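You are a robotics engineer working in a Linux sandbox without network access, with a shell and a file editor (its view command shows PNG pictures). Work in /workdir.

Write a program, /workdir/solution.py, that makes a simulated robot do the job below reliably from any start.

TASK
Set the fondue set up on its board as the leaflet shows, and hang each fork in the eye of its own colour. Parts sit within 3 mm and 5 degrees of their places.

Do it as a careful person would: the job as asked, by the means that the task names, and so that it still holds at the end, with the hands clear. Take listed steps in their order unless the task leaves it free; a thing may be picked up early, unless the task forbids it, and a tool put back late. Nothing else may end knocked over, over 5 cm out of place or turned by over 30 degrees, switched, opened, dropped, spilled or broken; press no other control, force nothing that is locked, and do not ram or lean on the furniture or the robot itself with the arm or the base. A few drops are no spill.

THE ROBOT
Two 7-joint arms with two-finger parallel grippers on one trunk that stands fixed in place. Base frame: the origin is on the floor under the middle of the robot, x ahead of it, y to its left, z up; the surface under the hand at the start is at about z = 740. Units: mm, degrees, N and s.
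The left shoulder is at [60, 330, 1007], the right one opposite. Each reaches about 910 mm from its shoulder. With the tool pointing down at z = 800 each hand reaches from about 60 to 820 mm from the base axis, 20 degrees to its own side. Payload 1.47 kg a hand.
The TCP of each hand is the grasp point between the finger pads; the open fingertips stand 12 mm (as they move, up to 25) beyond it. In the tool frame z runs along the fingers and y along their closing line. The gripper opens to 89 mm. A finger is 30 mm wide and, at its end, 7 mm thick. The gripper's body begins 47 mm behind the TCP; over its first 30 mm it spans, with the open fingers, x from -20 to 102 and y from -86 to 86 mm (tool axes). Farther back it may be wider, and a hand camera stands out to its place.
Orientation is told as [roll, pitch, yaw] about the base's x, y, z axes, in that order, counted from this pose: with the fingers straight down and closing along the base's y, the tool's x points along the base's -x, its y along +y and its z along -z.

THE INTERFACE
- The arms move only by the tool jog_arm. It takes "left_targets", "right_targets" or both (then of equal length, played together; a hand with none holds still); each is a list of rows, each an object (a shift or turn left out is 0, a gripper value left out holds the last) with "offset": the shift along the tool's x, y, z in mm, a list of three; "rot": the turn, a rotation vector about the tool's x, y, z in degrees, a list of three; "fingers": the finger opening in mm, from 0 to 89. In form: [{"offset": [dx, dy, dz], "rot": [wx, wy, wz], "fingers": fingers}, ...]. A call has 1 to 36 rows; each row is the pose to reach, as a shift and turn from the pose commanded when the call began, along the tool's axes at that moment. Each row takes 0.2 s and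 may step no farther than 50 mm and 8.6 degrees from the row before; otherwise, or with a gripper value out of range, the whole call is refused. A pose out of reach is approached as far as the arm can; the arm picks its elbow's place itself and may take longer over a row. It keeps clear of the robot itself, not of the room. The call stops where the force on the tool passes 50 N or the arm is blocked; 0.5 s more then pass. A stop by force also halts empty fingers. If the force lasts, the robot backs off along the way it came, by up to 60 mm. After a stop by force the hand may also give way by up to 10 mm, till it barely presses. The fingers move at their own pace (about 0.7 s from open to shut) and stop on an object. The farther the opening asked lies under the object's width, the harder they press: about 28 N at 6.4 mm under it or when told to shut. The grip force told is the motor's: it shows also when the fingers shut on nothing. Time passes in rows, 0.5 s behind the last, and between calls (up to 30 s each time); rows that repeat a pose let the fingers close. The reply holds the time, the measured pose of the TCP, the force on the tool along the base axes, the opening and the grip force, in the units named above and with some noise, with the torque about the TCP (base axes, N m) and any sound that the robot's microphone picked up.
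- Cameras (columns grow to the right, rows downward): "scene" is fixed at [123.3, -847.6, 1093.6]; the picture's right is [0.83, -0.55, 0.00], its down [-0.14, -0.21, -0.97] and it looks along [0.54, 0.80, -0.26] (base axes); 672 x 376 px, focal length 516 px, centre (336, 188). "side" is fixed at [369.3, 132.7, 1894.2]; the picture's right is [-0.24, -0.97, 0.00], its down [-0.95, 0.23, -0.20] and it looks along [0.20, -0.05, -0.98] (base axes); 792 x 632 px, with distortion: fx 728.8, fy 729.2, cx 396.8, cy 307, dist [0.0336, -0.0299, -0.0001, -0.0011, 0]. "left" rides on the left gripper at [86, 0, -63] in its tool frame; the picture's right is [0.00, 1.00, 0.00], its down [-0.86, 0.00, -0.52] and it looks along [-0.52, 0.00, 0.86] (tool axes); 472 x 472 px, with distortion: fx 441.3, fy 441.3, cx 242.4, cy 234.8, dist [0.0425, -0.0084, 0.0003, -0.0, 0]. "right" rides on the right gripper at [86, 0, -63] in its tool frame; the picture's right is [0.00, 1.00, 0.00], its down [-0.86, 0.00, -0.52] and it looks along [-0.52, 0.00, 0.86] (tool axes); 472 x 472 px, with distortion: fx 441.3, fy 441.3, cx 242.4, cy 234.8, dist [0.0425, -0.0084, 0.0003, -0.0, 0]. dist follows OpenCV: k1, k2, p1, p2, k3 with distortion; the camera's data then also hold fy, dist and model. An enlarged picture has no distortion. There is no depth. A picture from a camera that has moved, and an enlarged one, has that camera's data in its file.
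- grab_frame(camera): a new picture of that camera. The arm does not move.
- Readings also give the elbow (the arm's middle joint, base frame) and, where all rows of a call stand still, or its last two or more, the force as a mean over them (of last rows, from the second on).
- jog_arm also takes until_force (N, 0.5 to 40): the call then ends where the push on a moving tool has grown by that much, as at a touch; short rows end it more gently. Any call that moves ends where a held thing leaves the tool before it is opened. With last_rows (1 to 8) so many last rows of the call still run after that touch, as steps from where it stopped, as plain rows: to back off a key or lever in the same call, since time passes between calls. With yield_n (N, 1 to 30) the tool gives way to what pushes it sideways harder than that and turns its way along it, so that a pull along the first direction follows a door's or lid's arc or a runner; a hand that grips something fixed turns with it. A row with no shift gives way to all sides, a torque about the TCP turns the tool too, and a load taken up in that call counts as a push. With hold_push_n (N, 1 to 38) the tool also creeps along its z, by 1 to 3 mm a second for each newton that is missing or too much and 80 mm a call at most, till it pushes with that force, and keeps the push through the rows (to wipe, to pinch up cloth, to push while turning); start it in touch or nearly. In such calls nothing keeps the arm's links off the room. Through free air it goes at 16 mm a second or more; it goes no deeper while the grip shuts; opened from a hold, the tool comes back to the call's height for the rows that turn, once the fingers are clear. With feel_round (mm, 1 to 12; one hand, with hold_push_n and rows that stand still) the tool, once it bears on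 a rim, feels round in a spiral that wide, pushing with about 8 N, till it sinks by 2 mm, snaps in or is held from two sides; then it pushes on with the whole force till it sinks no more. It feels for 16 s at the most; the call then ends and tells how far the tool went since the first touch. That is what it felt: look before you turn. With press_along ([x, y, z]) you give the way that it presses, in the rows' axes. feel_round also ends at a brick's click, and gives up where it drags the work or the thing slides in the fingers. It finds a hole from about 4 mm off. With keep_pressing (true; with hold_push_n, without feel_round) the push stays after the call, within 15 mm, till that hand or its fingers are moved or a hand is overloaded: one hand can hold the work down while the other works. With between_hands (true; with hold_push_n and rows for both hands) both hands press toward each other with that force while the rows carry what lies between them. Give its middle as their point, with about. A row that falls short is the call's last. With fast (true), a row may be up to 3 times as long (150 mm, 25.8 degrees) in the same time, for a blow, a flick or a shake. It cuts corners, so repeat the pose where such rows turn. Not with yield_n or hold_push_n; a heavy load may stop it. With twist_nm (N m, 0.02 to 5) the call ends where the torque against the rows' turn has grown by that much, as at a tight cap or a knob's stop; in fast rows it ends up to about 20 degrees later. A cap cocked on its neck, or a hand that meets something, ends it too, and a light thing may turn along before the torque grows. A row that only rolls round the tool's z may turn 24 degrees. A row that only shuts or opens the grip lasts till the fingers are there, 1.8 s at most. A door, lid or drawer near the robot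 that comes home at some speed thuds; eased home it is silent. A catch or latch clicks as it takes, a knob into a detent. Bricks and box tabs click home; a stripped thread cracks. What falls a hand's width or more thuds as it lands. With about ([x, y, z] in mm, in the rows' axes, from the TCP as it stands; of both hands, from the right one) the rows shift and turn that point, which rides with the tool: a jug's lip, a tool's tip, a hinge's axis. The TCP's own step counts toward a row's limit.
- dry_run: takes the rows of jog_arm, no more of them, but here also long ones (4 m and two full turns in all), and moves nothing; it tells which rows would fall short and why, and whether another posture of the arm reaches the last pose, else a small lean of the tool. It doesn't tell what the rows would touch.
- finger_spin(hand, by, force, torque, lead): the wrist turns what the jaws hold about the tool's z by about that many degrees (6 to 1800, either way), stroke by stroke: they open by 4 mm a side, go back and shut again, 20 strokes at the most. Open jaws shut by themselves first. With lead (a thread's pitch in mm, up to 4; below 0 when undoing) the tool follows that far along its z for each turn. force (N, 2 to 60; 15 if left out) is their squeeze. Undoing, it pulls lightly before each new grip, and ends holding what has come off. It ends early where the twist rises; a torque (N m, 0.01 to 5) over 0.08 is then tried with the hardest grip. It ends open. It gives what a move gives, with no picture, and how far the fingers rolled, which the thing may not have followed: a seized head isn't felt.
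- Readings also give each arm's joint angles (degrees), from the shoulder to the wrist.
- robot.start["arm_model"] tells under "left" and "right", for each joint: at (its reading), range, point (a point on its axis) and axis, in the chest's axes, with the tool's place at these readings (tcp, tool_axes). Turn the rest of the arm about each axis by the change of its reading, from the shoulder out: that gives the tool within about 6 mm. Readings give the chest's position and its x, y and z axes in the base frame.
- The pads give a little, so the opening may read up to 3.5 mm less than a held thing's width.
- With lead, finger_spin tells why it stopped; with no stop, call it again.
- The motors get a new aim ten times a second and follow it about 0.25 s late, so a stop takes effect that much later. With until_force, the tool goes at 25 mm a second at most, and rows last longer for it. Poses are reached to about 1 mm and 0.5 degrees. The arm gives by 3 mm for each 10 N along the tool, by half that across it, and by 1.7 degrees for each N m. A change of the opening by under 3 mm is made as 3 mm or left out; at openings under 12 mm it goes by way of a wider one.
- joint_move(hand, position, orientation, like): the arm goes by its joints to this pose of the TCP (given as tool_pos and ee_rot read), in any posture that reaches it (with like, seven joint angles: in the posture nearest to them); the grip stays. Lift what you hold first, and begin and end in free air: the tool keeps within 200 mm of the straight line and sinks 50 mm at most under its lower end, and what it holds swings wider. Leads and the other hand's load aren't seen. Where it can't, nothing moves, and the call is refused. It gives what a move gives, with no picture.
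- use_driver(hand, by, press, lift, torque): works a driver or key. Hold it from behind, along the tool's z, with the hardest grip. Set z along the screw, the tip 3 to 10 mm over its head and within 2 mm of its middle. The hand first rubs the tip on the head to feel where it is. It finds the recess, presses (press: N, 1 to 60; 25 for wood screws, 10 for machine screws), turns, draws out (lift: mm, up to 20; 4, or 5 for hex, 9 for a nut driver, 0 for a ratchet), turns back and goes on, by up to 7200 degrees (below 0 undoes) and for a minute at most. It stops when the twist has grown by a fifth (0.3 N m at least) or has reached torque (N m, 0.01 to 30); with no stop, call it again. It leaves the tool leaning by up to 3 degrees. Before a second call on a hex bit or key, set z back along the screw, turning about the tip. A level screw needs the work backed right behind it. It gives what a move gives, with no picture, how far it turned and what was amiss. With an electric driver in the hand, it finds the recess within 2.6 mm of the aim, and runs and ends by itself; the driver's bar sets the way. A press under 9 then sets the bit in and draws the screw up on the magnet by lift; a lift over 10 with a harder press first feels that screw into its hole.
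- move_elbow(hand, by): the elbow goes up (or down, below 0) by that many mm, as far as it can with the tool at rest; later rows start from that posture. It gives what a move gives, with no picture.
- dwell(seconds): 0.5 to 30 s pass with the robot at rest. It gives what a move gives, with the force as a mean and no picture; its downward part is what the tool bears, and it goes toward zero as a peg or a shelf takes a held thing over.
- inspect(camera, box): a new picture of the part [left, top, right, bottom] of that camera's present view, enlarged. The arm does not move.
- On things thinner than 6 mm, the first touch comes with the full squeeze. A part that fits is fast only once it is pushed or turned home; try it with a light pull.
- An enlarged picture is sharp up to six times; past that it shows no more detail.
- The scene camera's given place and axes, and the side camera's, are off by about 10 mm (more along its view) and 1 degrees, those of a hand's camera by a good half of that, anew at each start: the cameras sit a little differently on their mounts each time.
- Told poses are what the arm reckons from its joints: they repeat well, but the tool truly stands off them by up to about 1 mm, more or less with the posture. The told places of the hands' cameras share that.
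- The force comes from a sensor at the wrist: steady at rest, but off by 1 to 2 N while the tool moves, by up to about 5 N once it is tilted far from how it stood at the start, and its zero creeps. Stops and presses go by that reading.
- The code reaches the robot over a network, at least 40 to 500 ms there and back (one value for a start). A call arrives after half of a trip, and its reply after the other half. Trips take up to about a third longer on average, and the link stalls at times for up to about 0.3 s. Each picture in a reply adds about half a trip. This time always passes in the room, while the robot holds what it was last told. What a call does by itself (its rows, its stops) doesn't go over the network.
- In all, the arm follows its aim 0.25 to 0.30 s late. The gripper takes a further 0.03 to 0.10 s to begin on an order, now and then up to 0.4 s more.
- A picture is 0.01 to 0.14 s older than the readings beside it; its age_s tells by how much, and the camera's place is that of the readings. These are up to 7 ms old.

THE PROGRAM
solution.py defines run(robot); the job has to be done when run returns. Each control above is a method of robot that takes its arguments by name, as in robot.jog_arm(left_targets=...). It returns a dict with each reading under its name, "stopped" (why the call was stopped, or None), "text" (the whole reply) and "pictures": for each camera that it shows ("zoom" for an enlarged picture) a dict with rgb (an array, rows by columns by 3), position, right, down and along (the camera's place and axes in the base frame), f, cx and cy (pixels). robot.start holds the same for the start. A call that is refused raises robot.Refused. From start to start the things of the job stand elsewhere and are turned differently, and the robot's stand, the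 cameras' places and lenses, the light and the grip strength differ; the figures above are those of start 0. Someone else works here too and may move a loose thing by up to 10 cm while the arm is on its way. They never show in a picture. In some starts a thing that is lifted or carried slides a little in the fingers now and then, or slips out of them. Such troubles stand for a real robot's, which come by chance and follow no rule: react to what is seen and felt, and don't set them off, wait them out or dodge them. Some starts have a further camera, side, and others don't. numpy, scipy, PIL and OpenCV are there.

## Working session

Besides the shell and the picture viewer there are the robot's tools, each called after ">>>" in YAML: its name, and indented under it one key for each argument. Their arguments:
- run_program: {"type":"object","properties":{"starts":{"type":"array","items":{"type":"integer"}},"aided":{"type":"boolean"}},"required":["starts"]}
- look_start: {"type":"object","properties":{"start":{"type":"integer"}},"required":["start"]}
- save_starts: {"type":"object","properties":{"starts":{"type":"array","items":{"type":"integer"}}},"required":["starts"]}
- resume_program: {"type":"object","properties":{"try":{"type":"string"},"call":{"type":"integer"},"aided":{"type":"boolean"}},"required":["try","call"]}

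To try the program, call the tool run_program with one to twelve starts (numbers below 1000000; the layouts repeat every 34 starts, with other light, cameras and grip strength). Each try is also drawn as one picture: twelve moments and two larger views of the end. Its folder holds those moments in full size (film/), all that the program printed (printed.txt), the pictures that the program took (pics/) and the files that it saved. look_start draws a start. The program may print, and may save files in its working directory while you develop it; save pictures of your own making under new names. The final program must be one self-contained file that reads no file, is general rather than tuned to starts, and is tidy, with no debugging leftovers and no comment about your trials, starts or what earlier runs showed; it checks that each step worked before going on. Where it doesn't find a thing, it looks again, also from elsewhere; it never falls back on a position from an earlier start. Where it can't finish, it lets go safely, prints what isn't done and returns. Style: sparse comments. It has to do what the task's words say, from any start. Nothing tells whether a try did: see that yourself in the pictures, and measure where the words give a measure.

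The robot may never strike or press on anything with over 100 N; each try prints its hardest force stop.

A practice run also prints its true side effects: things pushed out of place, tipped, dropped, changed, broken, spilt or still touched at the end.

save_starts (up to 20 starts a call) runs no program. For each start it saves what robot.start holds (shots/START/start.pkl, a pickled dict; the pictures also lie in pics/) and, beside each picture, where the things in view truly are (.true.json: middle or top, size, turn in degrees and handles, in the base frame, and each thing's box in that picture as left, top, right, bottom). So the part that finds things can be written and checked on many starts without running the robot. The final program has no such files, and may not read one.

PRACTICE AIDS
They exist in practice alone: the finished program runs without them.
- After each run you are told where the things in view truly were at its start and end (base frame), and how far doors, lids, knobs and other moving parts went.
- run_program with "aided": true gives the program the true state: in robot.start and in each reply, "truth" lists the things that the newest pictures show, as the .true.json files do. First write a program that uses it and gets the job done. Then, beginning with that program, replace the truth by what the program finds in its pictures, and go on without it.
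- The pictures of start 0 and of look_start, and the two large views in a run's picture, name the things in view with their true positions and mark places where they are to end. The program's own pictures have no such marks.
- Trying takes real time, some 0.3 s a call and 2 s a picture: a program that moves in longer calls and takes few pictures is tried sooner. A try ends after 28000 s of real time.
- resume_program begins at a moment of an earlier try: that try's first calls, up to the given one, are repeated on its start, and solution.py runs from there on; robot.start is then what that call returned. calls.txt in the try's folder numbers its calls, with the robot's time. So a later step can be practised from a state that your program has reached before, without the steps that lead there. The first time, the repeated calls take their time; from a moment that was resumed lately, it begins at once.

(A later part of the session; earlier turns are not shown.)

View /workdir/dev/m_ends.png

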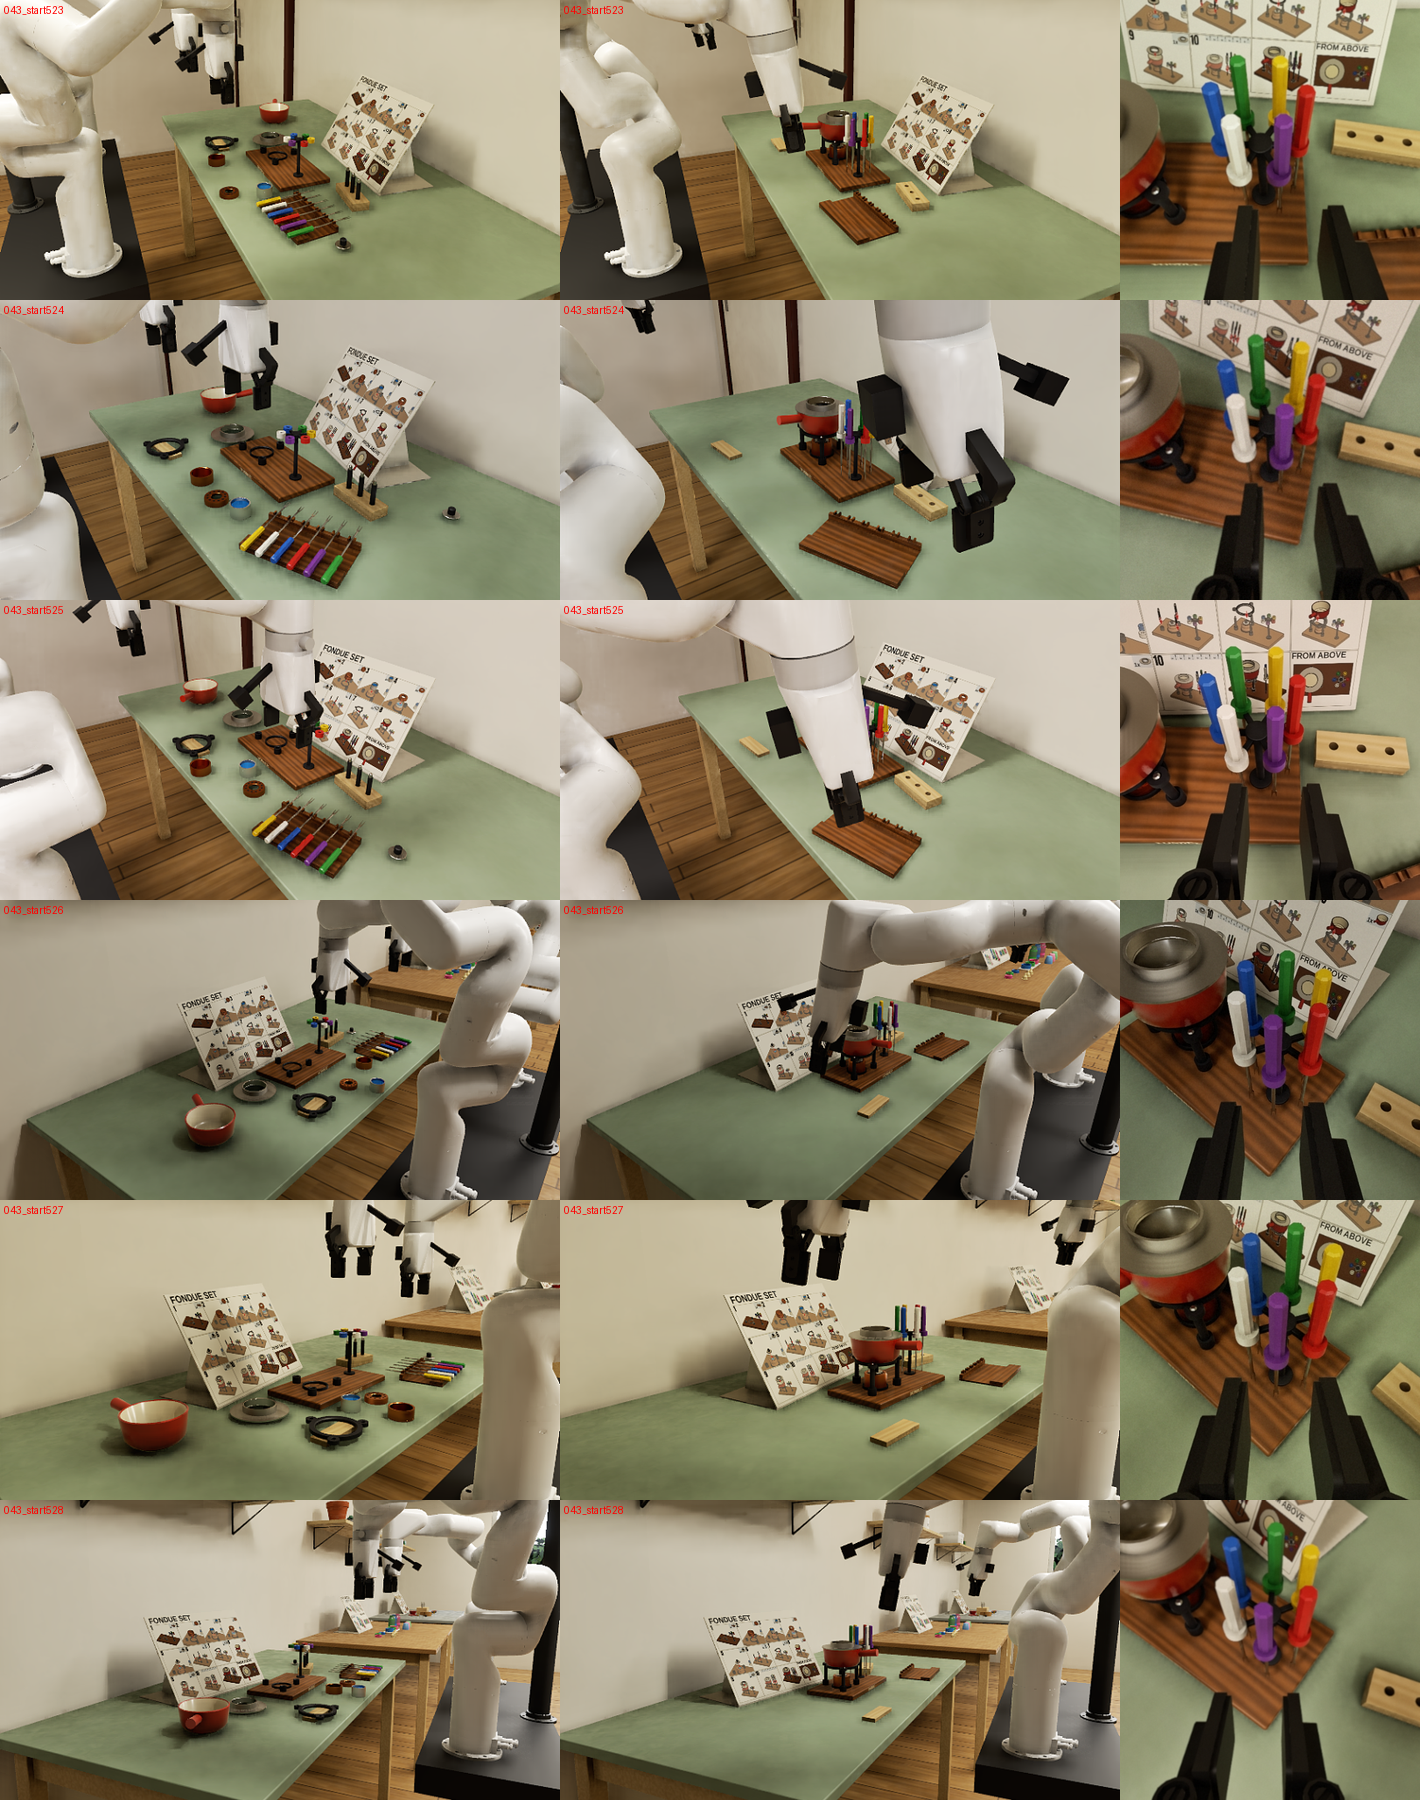

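View /workdir/dev/m_mis.png

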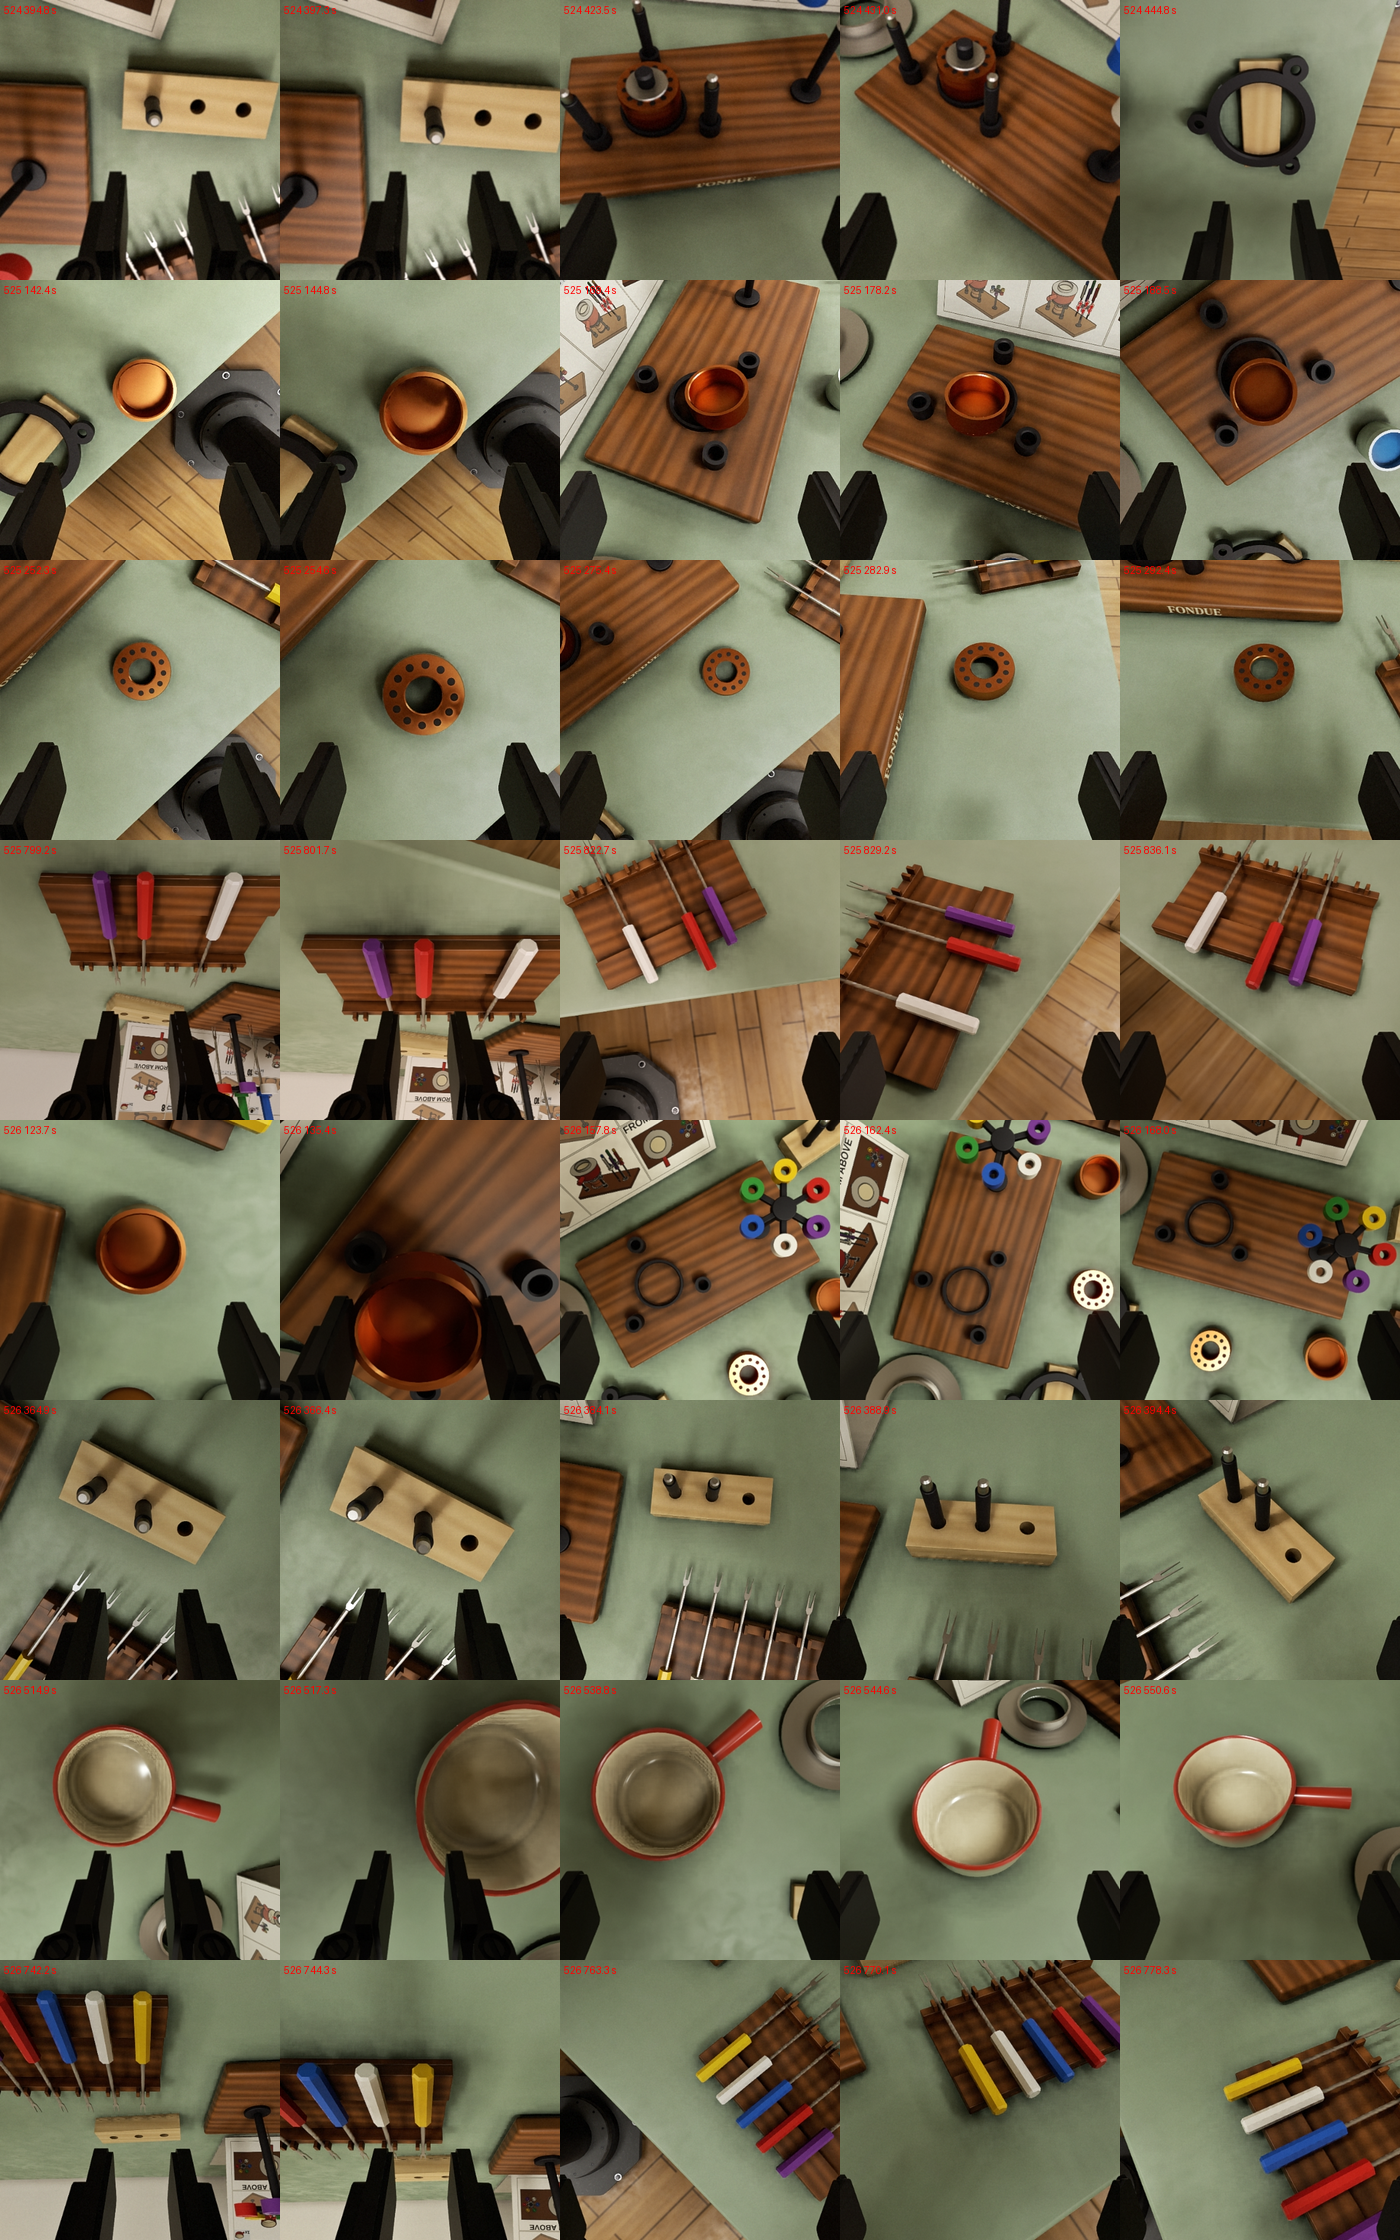

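>>> run_program:
  starts: [529,530,531,532,533,534,637,638]

```text
start 529: the program ran to its end; ended at 838 s after 436 calls; force stops 0; side effects: none; picture: runs/044_start529/film.png
truly, at the start (base frame, mm): fondue board middle [681.0, -61.0, 812.0], turned -90.0 degrees; stove leg middle [715.0, -285.0, 785.0], turned -90.0 degrees; stove leg middle [715.0, -325.0, 785.0], turned -90.0 degrees; stove leg middle [715.0, -365.0, 785.0], turned -90.0 degrees; burner bowl middle [536.0, 70.0, 753.0], turned 77.0 degrees; fuel tin middle [485.0, -230.0, 756.0], turned -4.0 degrees; burner cover middle [517.0, -134.0, 747.0], turned 125.0 degrees; burner snuffer middle [703.0, -482.0, 752.0], turned 6.0 degrees; stove ring middle [508.0, 222.0, 756.0], turned -77.0 degrees; fondue pot middle [611.0, 402.0, 775.0], turned -81.0 degrees; splash guard middle [679.0, 218.0, 753.0], turned -4.0 degrees; red fondue fork middle [565.0, -417.0, 761.0], turned -88.0 degrees; yellow fondue fork middle [562.0, -315.0, 761.0], turned -88.0 degrees; green fondue fork middle [568.0, -485.0, 761.0], turned -88.0 degrees; blue fondue fork middle [564.0, -383.0, 761.0], turned -88.0 degrees; white fondue fork middle [563.0, -349.0, 761.0], turned -88.0 degrees
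truly, at the end (base frame, mm): fondue board middle [681.0, -61.0, 812.0], turned -90.0 degrees; stove leg middle [650.0, -52.0, 800.0], turned -128.0 degrees; stove leg middle [651.0, 55.0, 800.0], turned -57.0 degrees; stove leg middle [743.0, 1.0, 800.0], turned -61.0 degrees; burner bowl middle [682.0, 1.0, 773.0], turned 78.0 degrees; fuel tin middle [682.0, 0.0, 780.0], turned 21.0 degrees; burner cover middle [682.0, 1.0, 793.0], turned 142.0 degrees; burner snuffer middle [682.0, 2.0, 806.0], turned 46.0 degrees; stove ring middle [691.0, 1.0, 834.0], turned -90.0 degrees; fondue pot middle [650.0, 1.0, 864.0], turned -89.0 degrees; splash guard middle [682.0, 1.0, 901.0], turned -21.0 degrees; red fondue fork middle [681.0, -197.0, 862.0], turned 117.0 degrees; yellow fondue fork middle [713.0, -179.0, 862.0], turned 118.0 degrees; green fondue fork middle [713.0, -143.0, 862.0], turned 91.0 degrees; blue fondue fork middle [682.0, -124.0, 862.0], turned 123.0 degrees; white fondue fork middle [650.0, -142.0, 862.0], turned 122.0 degrees
The fondue set is up.

start 530: the program ran to its end; ended at 805 s after 457 calls; force stops 0; side effects: none; picture: runs/044_start530/film.png
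truly, at the start (base frame, mm): fondue board middle [630.0, 43.0, 812.0], turned -87.0 degrees; stove leg middle [701.0, -176.0, 785.0], turned -74.0 degrees; stove leg middle [712.0, -214.0, 785.0], turned -74.0 degrees; stove leg middle [724.0, -253.0, 785.0], turned -74.0 degrees; burner bowl middle [398.0, 140.0, 753.0], turned 45.0 degrees; fuel tin middle [490.0, 55.0, 756.0], turned 77.0 degrees; burner cover middle [477.0, -101.0, 747.0], turned 50.0 degrees; burner snuffer middle [862.0, -252.0, 752.0], turned 56.0 degrees; stove ring middle [440.0, 310.0, 756.0], turned -63.0 degrees; fondue pot middle [749.0, 517.0, 775.0], turned 111.0 degrees; splash guard middle [635.0, 316.0, 753.0], turned -97.0 degrees; red fondue fork middle [554.0, -324.0, 761.0], turned -87.0 degrees; yellow fondue fork middle [550.0, -222.0, 761.0], turned -87.0 degrees; green fondue fork middle [558.0, -392.0, 761.0], turned -87.0 degrees; blue fondue fork middle [553.0, -290.0, 761.0], turned -87.0 degrees; white fondue fork middle [551.0, -256.0, 761.0], turned -87.0 degrees
truly, at the end (base frame, mm): fondue board middle [630.0, 43.0, 812.0], turned -87.0 degrees; stove leg middle [689.0, 108.0, 800.0], turned -53.0 degrees; stove leg middle [593.0, 157.0, 800.0], turned -42.0 degrees; stove leg middle [598.0, 50.0, 800.0], turned -75.0 degrees; burner bowl middle [628.0, 105.0, 773.0], turned 53.0 degrees; fuel tin middle [628.0, 105.0, 780.0], turned 87.0 degrees; burner cover middle [627.0, 105.0, 793.0], turned 14.0 degrees; burner snuffer middle [627.0, 105.0, 806.0], turned 88.0 degrees; stove ring middle [637.0, 105.0, 834.0], turned -87.0 degrees; fondue pot middle [597.0, 103.0, 864.0], turned -87.0 degrees; splash guard middle [628.0, 105.0, 901.0], turned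 -57.0 degrees; red fondue fork middle [638.0, -91.0, 862.0], turned 97.0 degrees; yellow fondue fork middle [668.0, -73.0, 862.0], turned 128.0 degrees; green fondue fork middle [666.0, -36.0, 862.0], turned 101.0 degrees; blue fondue fork middle [634.0, -19.0, 862.0], turned 118.0 degrees; white fondue fork middle [604.0, -40.0, 862.0], turned 118.0 degrees
The fondue set is up.

start 531: the program ran to its end; ended at 802 s after 483 calls; force stops 0; side effects: none; picture: runs/044_start531/film.png
truly, at the start (base frame, mm): fondue board middle [525.0, -57.0, 812.0], turned -85.0 degrees; stove leg middle [662.0, -286.0, 785.0], turned -85.0 degrees; stove leg middle [665.0, -325.0, 785.0], turned -85.0 degrees; stove leg middle [669.0, -365.0, 785.0], turned -85.0 degrees; burner bowl middle [351.0, 89.0, 753.0], turned -2.0 degrees; fuel tin middle [320.0, -307.0, 756.0], turned 128.0 degrees; burner cover middle [369.0, -143.0, 747.0], turned -100.0 degrees; burner snuffer middle [710.0, -482.0, 752.0], turned 102.0 degrees; stove ring middle [419.0, 208.0, 756.0], turned -91.0 degrees; fondue pot middle [561.0, 395.0, 775.0], turned -59.0 degrees; splash guard middle [581.0, 192.0, 753.0], turned -89.0 degrees; red fondue fork middle [466.0, -416.0, 761.0], turned -92.0 degrees; yellow fondue fork middle [469.0, -315.0, 761.0], turned -92.0 degrees; green fondue fork middle [463.0, -484.0, 761.0], turned -92.0 degrees; blue fondue fork middle [467.0, -382.0, 761.0], turned -92.0 degrees; white fondue fork middle [468.0, -349.0, 761.0], turned -92.0 degrees
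truly, at the end (base frame, mm): fondue board middle [525.0, -57.0, 812.0], turned -85.0 degrees; stove leg middle [493.0, -51.0, 800.0], turned -87.0 degrees; stove leg middle [485.0, 56.0, 800.0], turned -44.0 degrees; stove leg middle [582.0, 10.0, 800.0], turned -49.0 degrees; burner bowl middle [520.0, 4.0, 773.0], turned 2.0 degrees; fuel tin middle [520.0, 4.0, 780.0], turned 160.0 degrees; burner cover middle [520.0, 4.0, 793.0], turned -108.0 degrees; burner snuffer middle [520.0, 5.0, 806.0], turned 151.0 degrees; stove ring middle [530.0, 6.0, 834.0], turned -85.0 degrees; fondue pot middle [489.0, 1.0, 864.0], turned -85.0 degrees; splash guard middle [520.0, 4.0, 901.0], turned -110.0 degrees; red fondue fork middle [536.0, -193.0, 862.0], turned 121.0 degrees; yellow fondue fork middle [566.0, -173.0, 862.0], turned 107.0 degrees; green fondue fork middle [564.0, -136.0, 862.0], turned 96.0 degrees; blue fondue fork middle [530.0, -121.0, 862.0], turned 129.0 degrees; white fondue fork middle [502.0, -140.0, 862.0], turned 144.0 degrees
The fondue set is up.

start 532: the program ran to its end; ended at 901 s after 466 calls; force stops 0; side effects: none; picture: runs/044_start532/film.png
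truly, at the start (base frame, mm): fondue board middle [714.0, 43.0, 812.0], turned 93.0 degrees; stove leg middle [766.0, -170.0, 785.0], turned -93.0 degrees; stove leg middle [764.0, -210.0, 785.0], turned -93.0 degrees; stove leg middle [762.0, -249.0, 785.0], turned -93.0 degrees; burner bowl middle [476.0, 121.0, 753.0], turned 97.0 degrees; fuel tin middle [556.0, -61.0, 756.0], turned -39.0 degrees; burner cover middle [461.0, 4.0, 747.0], turned 139.0 degrees; burner snuffer middle [813.0, -418.0, 752.0], turned 24.0 degrees; stove ring middle [516.0, 289.0, 756.0], turned -94.0 degrees; fondue pot middle [701.0, 523.0, 775.0], turned -159.0 degrees; splash guard middle [721.0, 291.0, 753.0], turned -85.0 degrees; red fondue fork middle [621.0, -310.0, 761.0], turned -88.0 degrees; yellow fondue fork middle [618.0, -208.0, 761.0], turned -88.0 degrees; green fondue fork middle [623.0, -378.0, 761.0], turned -88.0 degrees; blue fondue fork middle [620.0, -276.0, 761.0], turned -88.0 degrees; white fondue fork middle [619.0, -242.0, 761.0], turned -88.0 degrees
truly, at the end (base frame, mm): fondue board middle [714.0, 43.0, 812.0], turned 93.0 degrees; stove leg middle [745.0, 35.0, 800.0], turned -18.0 degrees; stove leg middle [750.0, -71.0, 800.0], turned -52.0 degrees; stove leg middle [654.0, -22.0, 800.0], turned -73.0 degrees; burner bowl middle [717.0, -19.0, 773.0], turned 126.0 degrees; fuel tin middle [717.0, -19.0, 780.0], turned -28.0 degrees; burner cover middle [717.0, -19.0, 793.0], turned 149.0 degrees; burner snuffer middle [717.0, -18.0, 806.0], turned 56.0 degrees; stove ring middle [722.0, -28.0, 834.0], turned -147.0 degrees; fondue pot middle [748.0, -19.0, 864.0], turned 92.0 degrees; splash guard middle [716.0, -19.0, 901.0], turned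 -109.0 degrees; red fondue fork middle [707.0, 178.0, 862.0], turned 128.0 degrees; yellow fondue fork middle [677.0, 159.0, 862.0], turned 114.0 degrees; green fondue fork middle [679.0, 124.0, 862.0], turned 111.0 degrees; blue fondue fork middle [712.0, 106.0, 862.0], turned 109.0 degrees; white fondue fork middle [742.0, 126.0, 862.0], turned 109.0 degrees
The fondue set is up.

start 533: the program ran to its end; ended at 780 s after 471 calls; force stops 0; side effects: none; picture: runs/044_start533/film.png
truly, at the start (base frame, mm): fondue board middle [610.0, 50.0, 812.0], turned -90.0 degrees; stove leg middle [677.0, -178.0, 785.0], turned -69.0 degrees; stove leg middle [691.0, -215.0, 785.0], turned -69.0 degrees; stove leg middle [705.0, -253.0, 785.0], turned -69.0 degrees; burner bowl middle [451.0, 85.0, 753.0], turned -33.0 degrees; fuel tin middle [393.0, -111.0, 756.0], turned 37.0 degrees; burner cover middle [446.0, -21.0, 747.0], turned -168.0 degrees; burner snuffer middle [868.0, -295.0, 752.0], turned 108.0 degrees; stove ring middle [426.0, 297.0, 756.0], turned -81.0 degrees; fondue pot middle [586.0, 496.0, 775.0], turned -73.0 degrees; splash guard middle [595.0, 304.0, 753.0], turned -83.0 degrees; red fondue fork middle [474.0, -288.0, 761.0], turned -85.0 degrees; yellow fondue fork middle [465.0, -186.0, 761.0], turned -85.0 degrees; green fondue fork middle [480.0, -355.0, 761.0], turned -85.0 degrees; blue fondue fork middle [471.0, -254.0, 761.0], turned -85.0 degrees; white fondue fork middle [468.0, -220.0, 761.0], turned -85.0 degrees
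truly, at the end (base frame, mm): fondue board middle [610.0, 50.0, 812.0], turned -90.0 degrees; stove leg middle [579.0, 166.0, 800.0], turned -39.0 degrees; stove leg middle [672.0, 112.0, 800.0], turned 16.0 degrees; stove leg middle [579.0, 58.0, 800.0], turned -70.0 degrees; burner bowl middle [610.0, 112.0, 773.0], turned -23.0 degrees; fuel tin middle [610.0, 111.0, 780.0], turned 69.0 degrees; burner cover middle [610.0, 112.0, 793.0], turned -147.0 degrees; burner snuffer middle [611.0, 112.0, 806.0], turned 144.0 degrees; stove ring middle [620.0, 112.0, 834.0], turned -90.0 degrees; fondue pot middle [580.0, 111.0, 864.0], turned -89.0 degrees; splash guard middle [610.0, 111.0, 901.0], turned -102.0 degrees; red fondue fork middle [610.0, -86.0, 862.0], turned 99.0 degrees; yellow fondue fork middle [642.0, -67.0, 862.0], turned 130.0 degrees; green fondue fork middle [642.0, -32.0, 862.0], turned 132.0 degrees; blue fondue fork middle [610.0, -14.0, 862.0], turned 105.0 degrees; white fondue fork middle [579.0, -32.0, 862.0], turned 120.0 degrees
The fondue set is up.

start 534: the program ran to its end; ended at 851 s after 471 calls; force stops 0; side effects: none; picture: runs/044_start534/film.png
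truly, at the start (base frame, mm): fondue board middle [590.0, -5.0, 812.0], turned -89.0 degrees; stove leg middle [705.0, -243.0, 785.0], turned -84.0 degrees; stove leg middle [709.0, -283.0, 785.0], turned -84.0 degrees; stove leg middle [713.0, -323.0, 785.0], turned -84.0 degrees; burner bowl middle [413.0, 81.0, 753.0], turned 56.0 degrees; fuel tin middle [408.0, -65.0, 756.0], turned 85.0 degrees; burner cover middle [404.0, -174.0, 747.0], turned 38.0 degrees; burner snuffer middle [777.0, -478.0, 752.0], turned 157.0 degrees; stove ring middle [420.0, 231.0, 756.0], turned -93.0 degrees; fondue pot middle [618.0, 493.0, 775.0], turned -131.0 degrees; splash guard middle [642.0, 249.0, 753.0], turned -84.0 degrees; red fondue fork middle [554.0, -346.0, 761.0], turned -99.0 degrees; yellow fondue fork middle [569.0, -246.0, 761.0], turned -99.0 degrees; green fondue fork middle [543.0, -414.0, 761.0], turned -99.0 degrees; blue fondue fork middle [559.0, -313.0, 761.0], turned -99.0 degrees; white fondue fork middle [564.0, -279.0, 761.0], turned -99.0 degrees
truly, at the end (base frame, mm): fondue board middle [590.0, -5.0, 812.0], turned -89.0 degrees; stove leg middle [559.0, 4.0, 800.0], turned -58.0 degrees; stove leg middle [556.0, 111.0, 800.0], turned -46.0 degrees; stove leg middle [651.0, 59.0, 800.0], turned -51.0 degrees; burner bowl middle [588.0, 57.0, 773.0], turned 64.0 degrees; fuel tin middle [589.0, 57.0, 780.0], turned 95.0 degrees; burner cover middle [590.0, 57.0, 793.0], turned 6.0 degrees; burner snuffer middle [590.0, 58.0, 806.0], turned -125.0 degrees; stove ring middle [598.0, 58.0, 834.0], turned -89.0 degrees; fondue pot middle [558.0, 57.0, 865.0], turned -88.0 degrees; splash guard middle [589.0, 58.0, 902.0], turned -133.0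 degrees; red fondue fork middle [592.0, -141.0, 862.0], turned 109.0 degrees; yellow fondue fork middle [624.0, -122.0, 862.0], turned 125.0 degrees; green fondue fork middle [624.0, -85.0, 862.0], turned 98.0 degrees; blue fondue fork middle [592.0, -68.0, 862.0], turned 131.0 degrees; white fondue fork middle [560.0, -87.0, 862.0], turned 131.0 degrees
The fondue set is up.

start 637: the program ran to its end; ended at 883 s after 453 calls; force stops 0; side effects: none; picture: runs/044_start637/film.png
truly, at the start (base frame, mm): fondue board middle [560.0, 0.0, 812.0], turned -90.0 degrees; stove leg middle [634.0, -245.0, 785.0], turned -100.0 degrees; stove leg middle [628.0, -284.0, 785.0], turned -100.0 degrees; stove leg middle [621.0, -324.0, 785.0], turned -100.0 degrees; burner bowl middle [354.0, 17.0, 753.0], turned -11.0 degrees; fuel tin middle [346.0, 127.0, 756.0], turned -89.0 degrees; burner cover middle [418.0, -159.0, 747.0], turned -89.0 degrees; burner snuffer middle [717.0, -391.0, 752.0], turned -59.0 degrees; stove ring middle [430.0, 244.0, 756.0], turned -94.0 degrees; fondue pot middle [521.0, 472.0, 775.0], turned -84.0 degrees; splash guard middle [615.0, 294.0, 753.0], turned -71.0 degrees; red fondue fork middle [463.0, -331.0, 761.0], turned -83.0 degrees; yellow fondue fork middle [451.0, -230.0, 761.0], turned -83.0 degrees; green fondue fork middle [472.0, -399.0, 761.0], turned -83.0 degrees; blue fondue fork middle [459.0, -297.0, 761.0], turned -83.0 degrees; white fondue fork middle [455.0, -264.0, 761.0], turned -83.0 degrees
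truly, at the end (base frame, mm): fondue board middle [560.0, 0.0, 812.0], turned -90.0 degrees; stove leg middle [529.0, 8.0, 800.0], turned -132.0 degrees; stove leg middle [529.0, 116.0, 800.0], turned -60.0 degrees; stove leg middle [622.0, 62.0, 800.0], turned -65.0 degrees; burner bowl middle [560.0, 61.0, 773.0], turned 8.0 degrees; fuel tin middle [561.0, 62.0, 780.0], turned -82.0 degrees; burner cover middle [560.0, 61.0, 793.0], turned -123.0 degrees; burner snuffer middle [560.0, 62.0, 806.0], turned -15.0 degrees; stove ring middle [570.0, 62.0, 834.0], turned -90.0 degrees; fondue pot middle [530.0, 62.0, 864.0], turned -90.0 degrees; splash guard middle [561.0, 62.0, 901.0], turned -96.0 degrees; red fondue fork middle [560.0, -137.0, 862.0], turned 127.0 degrees; yellow fondue fork middle [591.0, -118.0, 862.0], turned 97.0 degrees; green fondue fork middle [591.0, -82.0, 862.0], turned 130.0 degrees; blue fondue fork middle [560.0, -64.0, 862.0], turned 134.0 degrees; white fondue fork middle [531.0, -82.0, 862.0], turned 104.0 degrees
The fondue set is up.

start 638: the program ran to its end; ended at 1692 s after 984 calls; force stops 0; side effects: none; picture: runs/044_start638/film.png
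truly, at the start (base frame, mm): fondue board middle [660.0, 0.0, 812.0], turned -90.0 degrees; stove leg middle [738.0, -231.0, 785.0], turned -87.0 degrees; stove leg middle [739.0, -271.0, 785.0], turned -87.0 degrees; stove leg middle [741.0, -311.0, 785.0], turned -87.0 degrees; burner bowl middle [484.0, -44.0, 753.0], turned 174.0 degrees; fuel tin middle [467.0, 65.0, 756.0], turned 106.0 degrees; burner cover middle [455.0, -161.0, 747.0], turned -80.0 degrees; burner snuffer middle [862.0, -267.0, 752.0], turned 128.0 degrees; stove ring middle [483.0, 273.0, 756.0], turned -111.0 degrees; fondue pot middle [719.0, 455.0, 775.0], turned -78.0 degrees; splash guard middle [660.0, 253.0, 753.0], turned -97.0 degrees; red fondue fork middle [569.0, -368.0, 761.0], turned -73.0 degrees; yellow fondue fork middle [540.0, -270.0, 761.0], turned -73.0 degrees; green fondue fork middle [589.0, -433.0, 761.0], turned -73.0 degrees; blue fondue fork middle [559.0, -335.0, 761.0], turned -73.0 degrees; white fondue fork middle [549.0, -302.0, 761.0], turned -73.0 degrees
truly, at the end (base frame, mm): fondue board middle [660.0, 0.0, 812.0], turned -90.0 degrees; stove leg middle [629.0, 9.0, 800.0], turned -102.0 degrees; stove leg middle [629.0, 116.0, 800.0], turned -56.0 degrees; stove leg middle [722.0, 62.0, 800.0], turned -169.0 degrees; burner bowl middle [659.0, 62.0, 773.0], turned 138.0 degrees; fuel tin middle [661.0, 62.0, 780.0], turned 114.0 degrees; burner cover middle [660.0, 61.0, 793.0], turned -53.0 degrees; burner snuffer middle [660.0, 62.0, 806.0], turned 126.0 degrees; stove ring middle [670.0, 62.0, 834.0], turned -90.0 degrees; fondue pot middle [632.0, 50.0, 864.0], turned -70.0 degrees; splash guard middle [660.0, 253.0, 753.0], turned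 -97.0 degrees; red fondue fork middle [569.0, -368.0, 761.0], turned -73.0 degrees; yellow fondue fork middle [540.0, -270.0, 761.0], turned -73.0 degrees; green fondue fork middle [589.0, -433.0, 761.0], turned -73.0 degrees; blue fondue fork middle [559.0, -335.0, 761.0], turned -73.0 degrees; white fondue fork middle [549.0, -302.0, 761.0], turned -73.0 degrees
The pot is not in place: it sits badly
Not done: pot, splash guard, green fork, yellow fork, blue fork, red fork, white fork, purple fork
```

```bash
cd /workdir && grep dwell runs/044_start638/calls.txt; ls runs/044_start638/pics | wc -l; ls dev; ls src; cat build.sh; cat dev/mis.py
```

```text
71 138.8 s dwell
121 217.2 s dwell
210 363.2 s dwell
285 487.0 s dwell
424 711.0 s dwell
438
a1.py
a2.py
a3.py
a3.txt
a4.py
a5.py
a5a.txt
a5b.txt
a6.py
a7.py
a8.py
b1.py
b10.py
b11.py
b12.py
b2.py
b3.py
b4.py
b5.py
b6.py
b7.py
b8.py
b9.py
cal.pkl
cal_009_start30.pkl
cal_011_start2.pkl
cal_011_start22.pkl
cal_011_start3.pkl
cal_011_start4.pkl
cal_011_start6.pkl
cal_011_start8.pkl
chk.py
ends.py
f0.pkl
f1.pkl
final_v10.py
final_v9.py
fn.pkl
fo.pkl
forks.pkl
forks2.pkl
forks2s.pkl
forkss.pkl
g0.py
g1.npy
g1.py
g2.py
g3.py
held.pkl
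hook.py
kin0.py
kin1.py
leaf.py
lg.py
m.png
m1.png
m_ends.png
m_mis.png
mis.py
mont.py
o1.txt
o17.txt
o18.txt
o2.txt
potc.pkl
potp.pkl
potviews.pkl
r1.py
r2.py
r3.py
r3a.pkl
r3b.pkl
r4.py
r5.py
rodsA.pkl
rodsA_s.pkl
rodsB.pkl
rodsB_s.pkl
s1.py
s2.py
s3.py
s4.py
s5.py
s6.py
showlog.py
solution_025.py
src_v1
src_v10
src_v2
src_v3
src_v4
src_v5
src_v6
src_v7
src_v8
src_v9
t10.py
t11.py
t6.py
t7.py
t7a.txt
t7b.txt
t8.py
t8a.txt
t9.py
v0.py
v1.py
v10.py
v11.py
v12.py
v13.py
v14.py
v15.py
v16.py
v17.py
v18.py
v19.py
v2.py
v3.py
v4.py
v5.py
v6.py
v7.py
v8.out
v8.py
v9.py
vt.py
w1.py
w10.py
w11.pkl
w11.py
w11a.txt
w12.py
w13.py
w13a.txt
w14.py
w15.py
w16.py
w17.py
w18.py
w19.py
w2.py
w3.py
w4.py
w5.py
w6.py
w7.py
w8.py
w9.py
x1.py
x10.py
x11.py
x12.py
x13.py
x14.py
x2.py
x3.py
x4.py
x5.py
x6.py
x7.py
x8.py
x9.py
xbase.py
y1.py
y10.py
y11.py
y12.py
y13.py
y14.py
y15.py
y16.py
y17.py
y18.py
y19.py
y2.py
y20.py
y21.py
y22.py
y3.py
y4.py
y5.py
y6.py
y7.py
y8.py
y9.py
z1.py
z2.py
a_base.py
b_arm.py
c_vision.py
d_shapes.py
e_things.py
f_job.py
#!/bin/bash
cd /workdir; cat src/a_base.py src/b_arm.py src/c_vision.py src/d_shapes.py src/e_things.py src/f_job.py > solution.py
[ "$1" = dev ] && cat dev/hook.py >> solution.py
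python -c "import solution"
# for each dwell (mishap in a carry): the two pictures before and the two after -> dev/m.png
import sys,glob
from PIL import Image, ImageDraw
rows=[]
for r in sorted(sum([glob.glob(a) for a in sys.argv[1:]],[])):
    L=[l.split() for l in open(r+'/calls.txt')]
    P=[p for p in sorted(glob.glob(r+'/pics/*.png')) if not p.split('/')[-1].startswith('000')]
    G=[i for i,l in enumerate(L) if l[3] in('grab_frame','inspect')]
    assert len(G)==len(P),(len(G),len(P))
    for i,l in enumerate(L):
        if l[3]=='dwell':
            k=sum(g<i for g in G)
            print(r[-3:],' '.join(x[1]+':'+x[3][:4] for x in L[G[k-1]:G[k]+1]))
            rows.append([(P[j],r[-3:]+' '+L[G[j]][1]+' s') for j in (k-2,k-1,k,k+1,k+2) if j<len(P)])
M=Image.new('RGB',(1400,280*max(1,len(rows))))
for i,row in enumerate(rows):
    for j,(p,t) in enumerate(row):
        im=Image.open(p).convert('RGB').resize((280,280),Image.LANCZOS); ImageDraw.Draw(im).text((4,4),t,fill='red'); M.paste(im,(280*j,280*i))
M.save('/workdir/dev/m.png')
```

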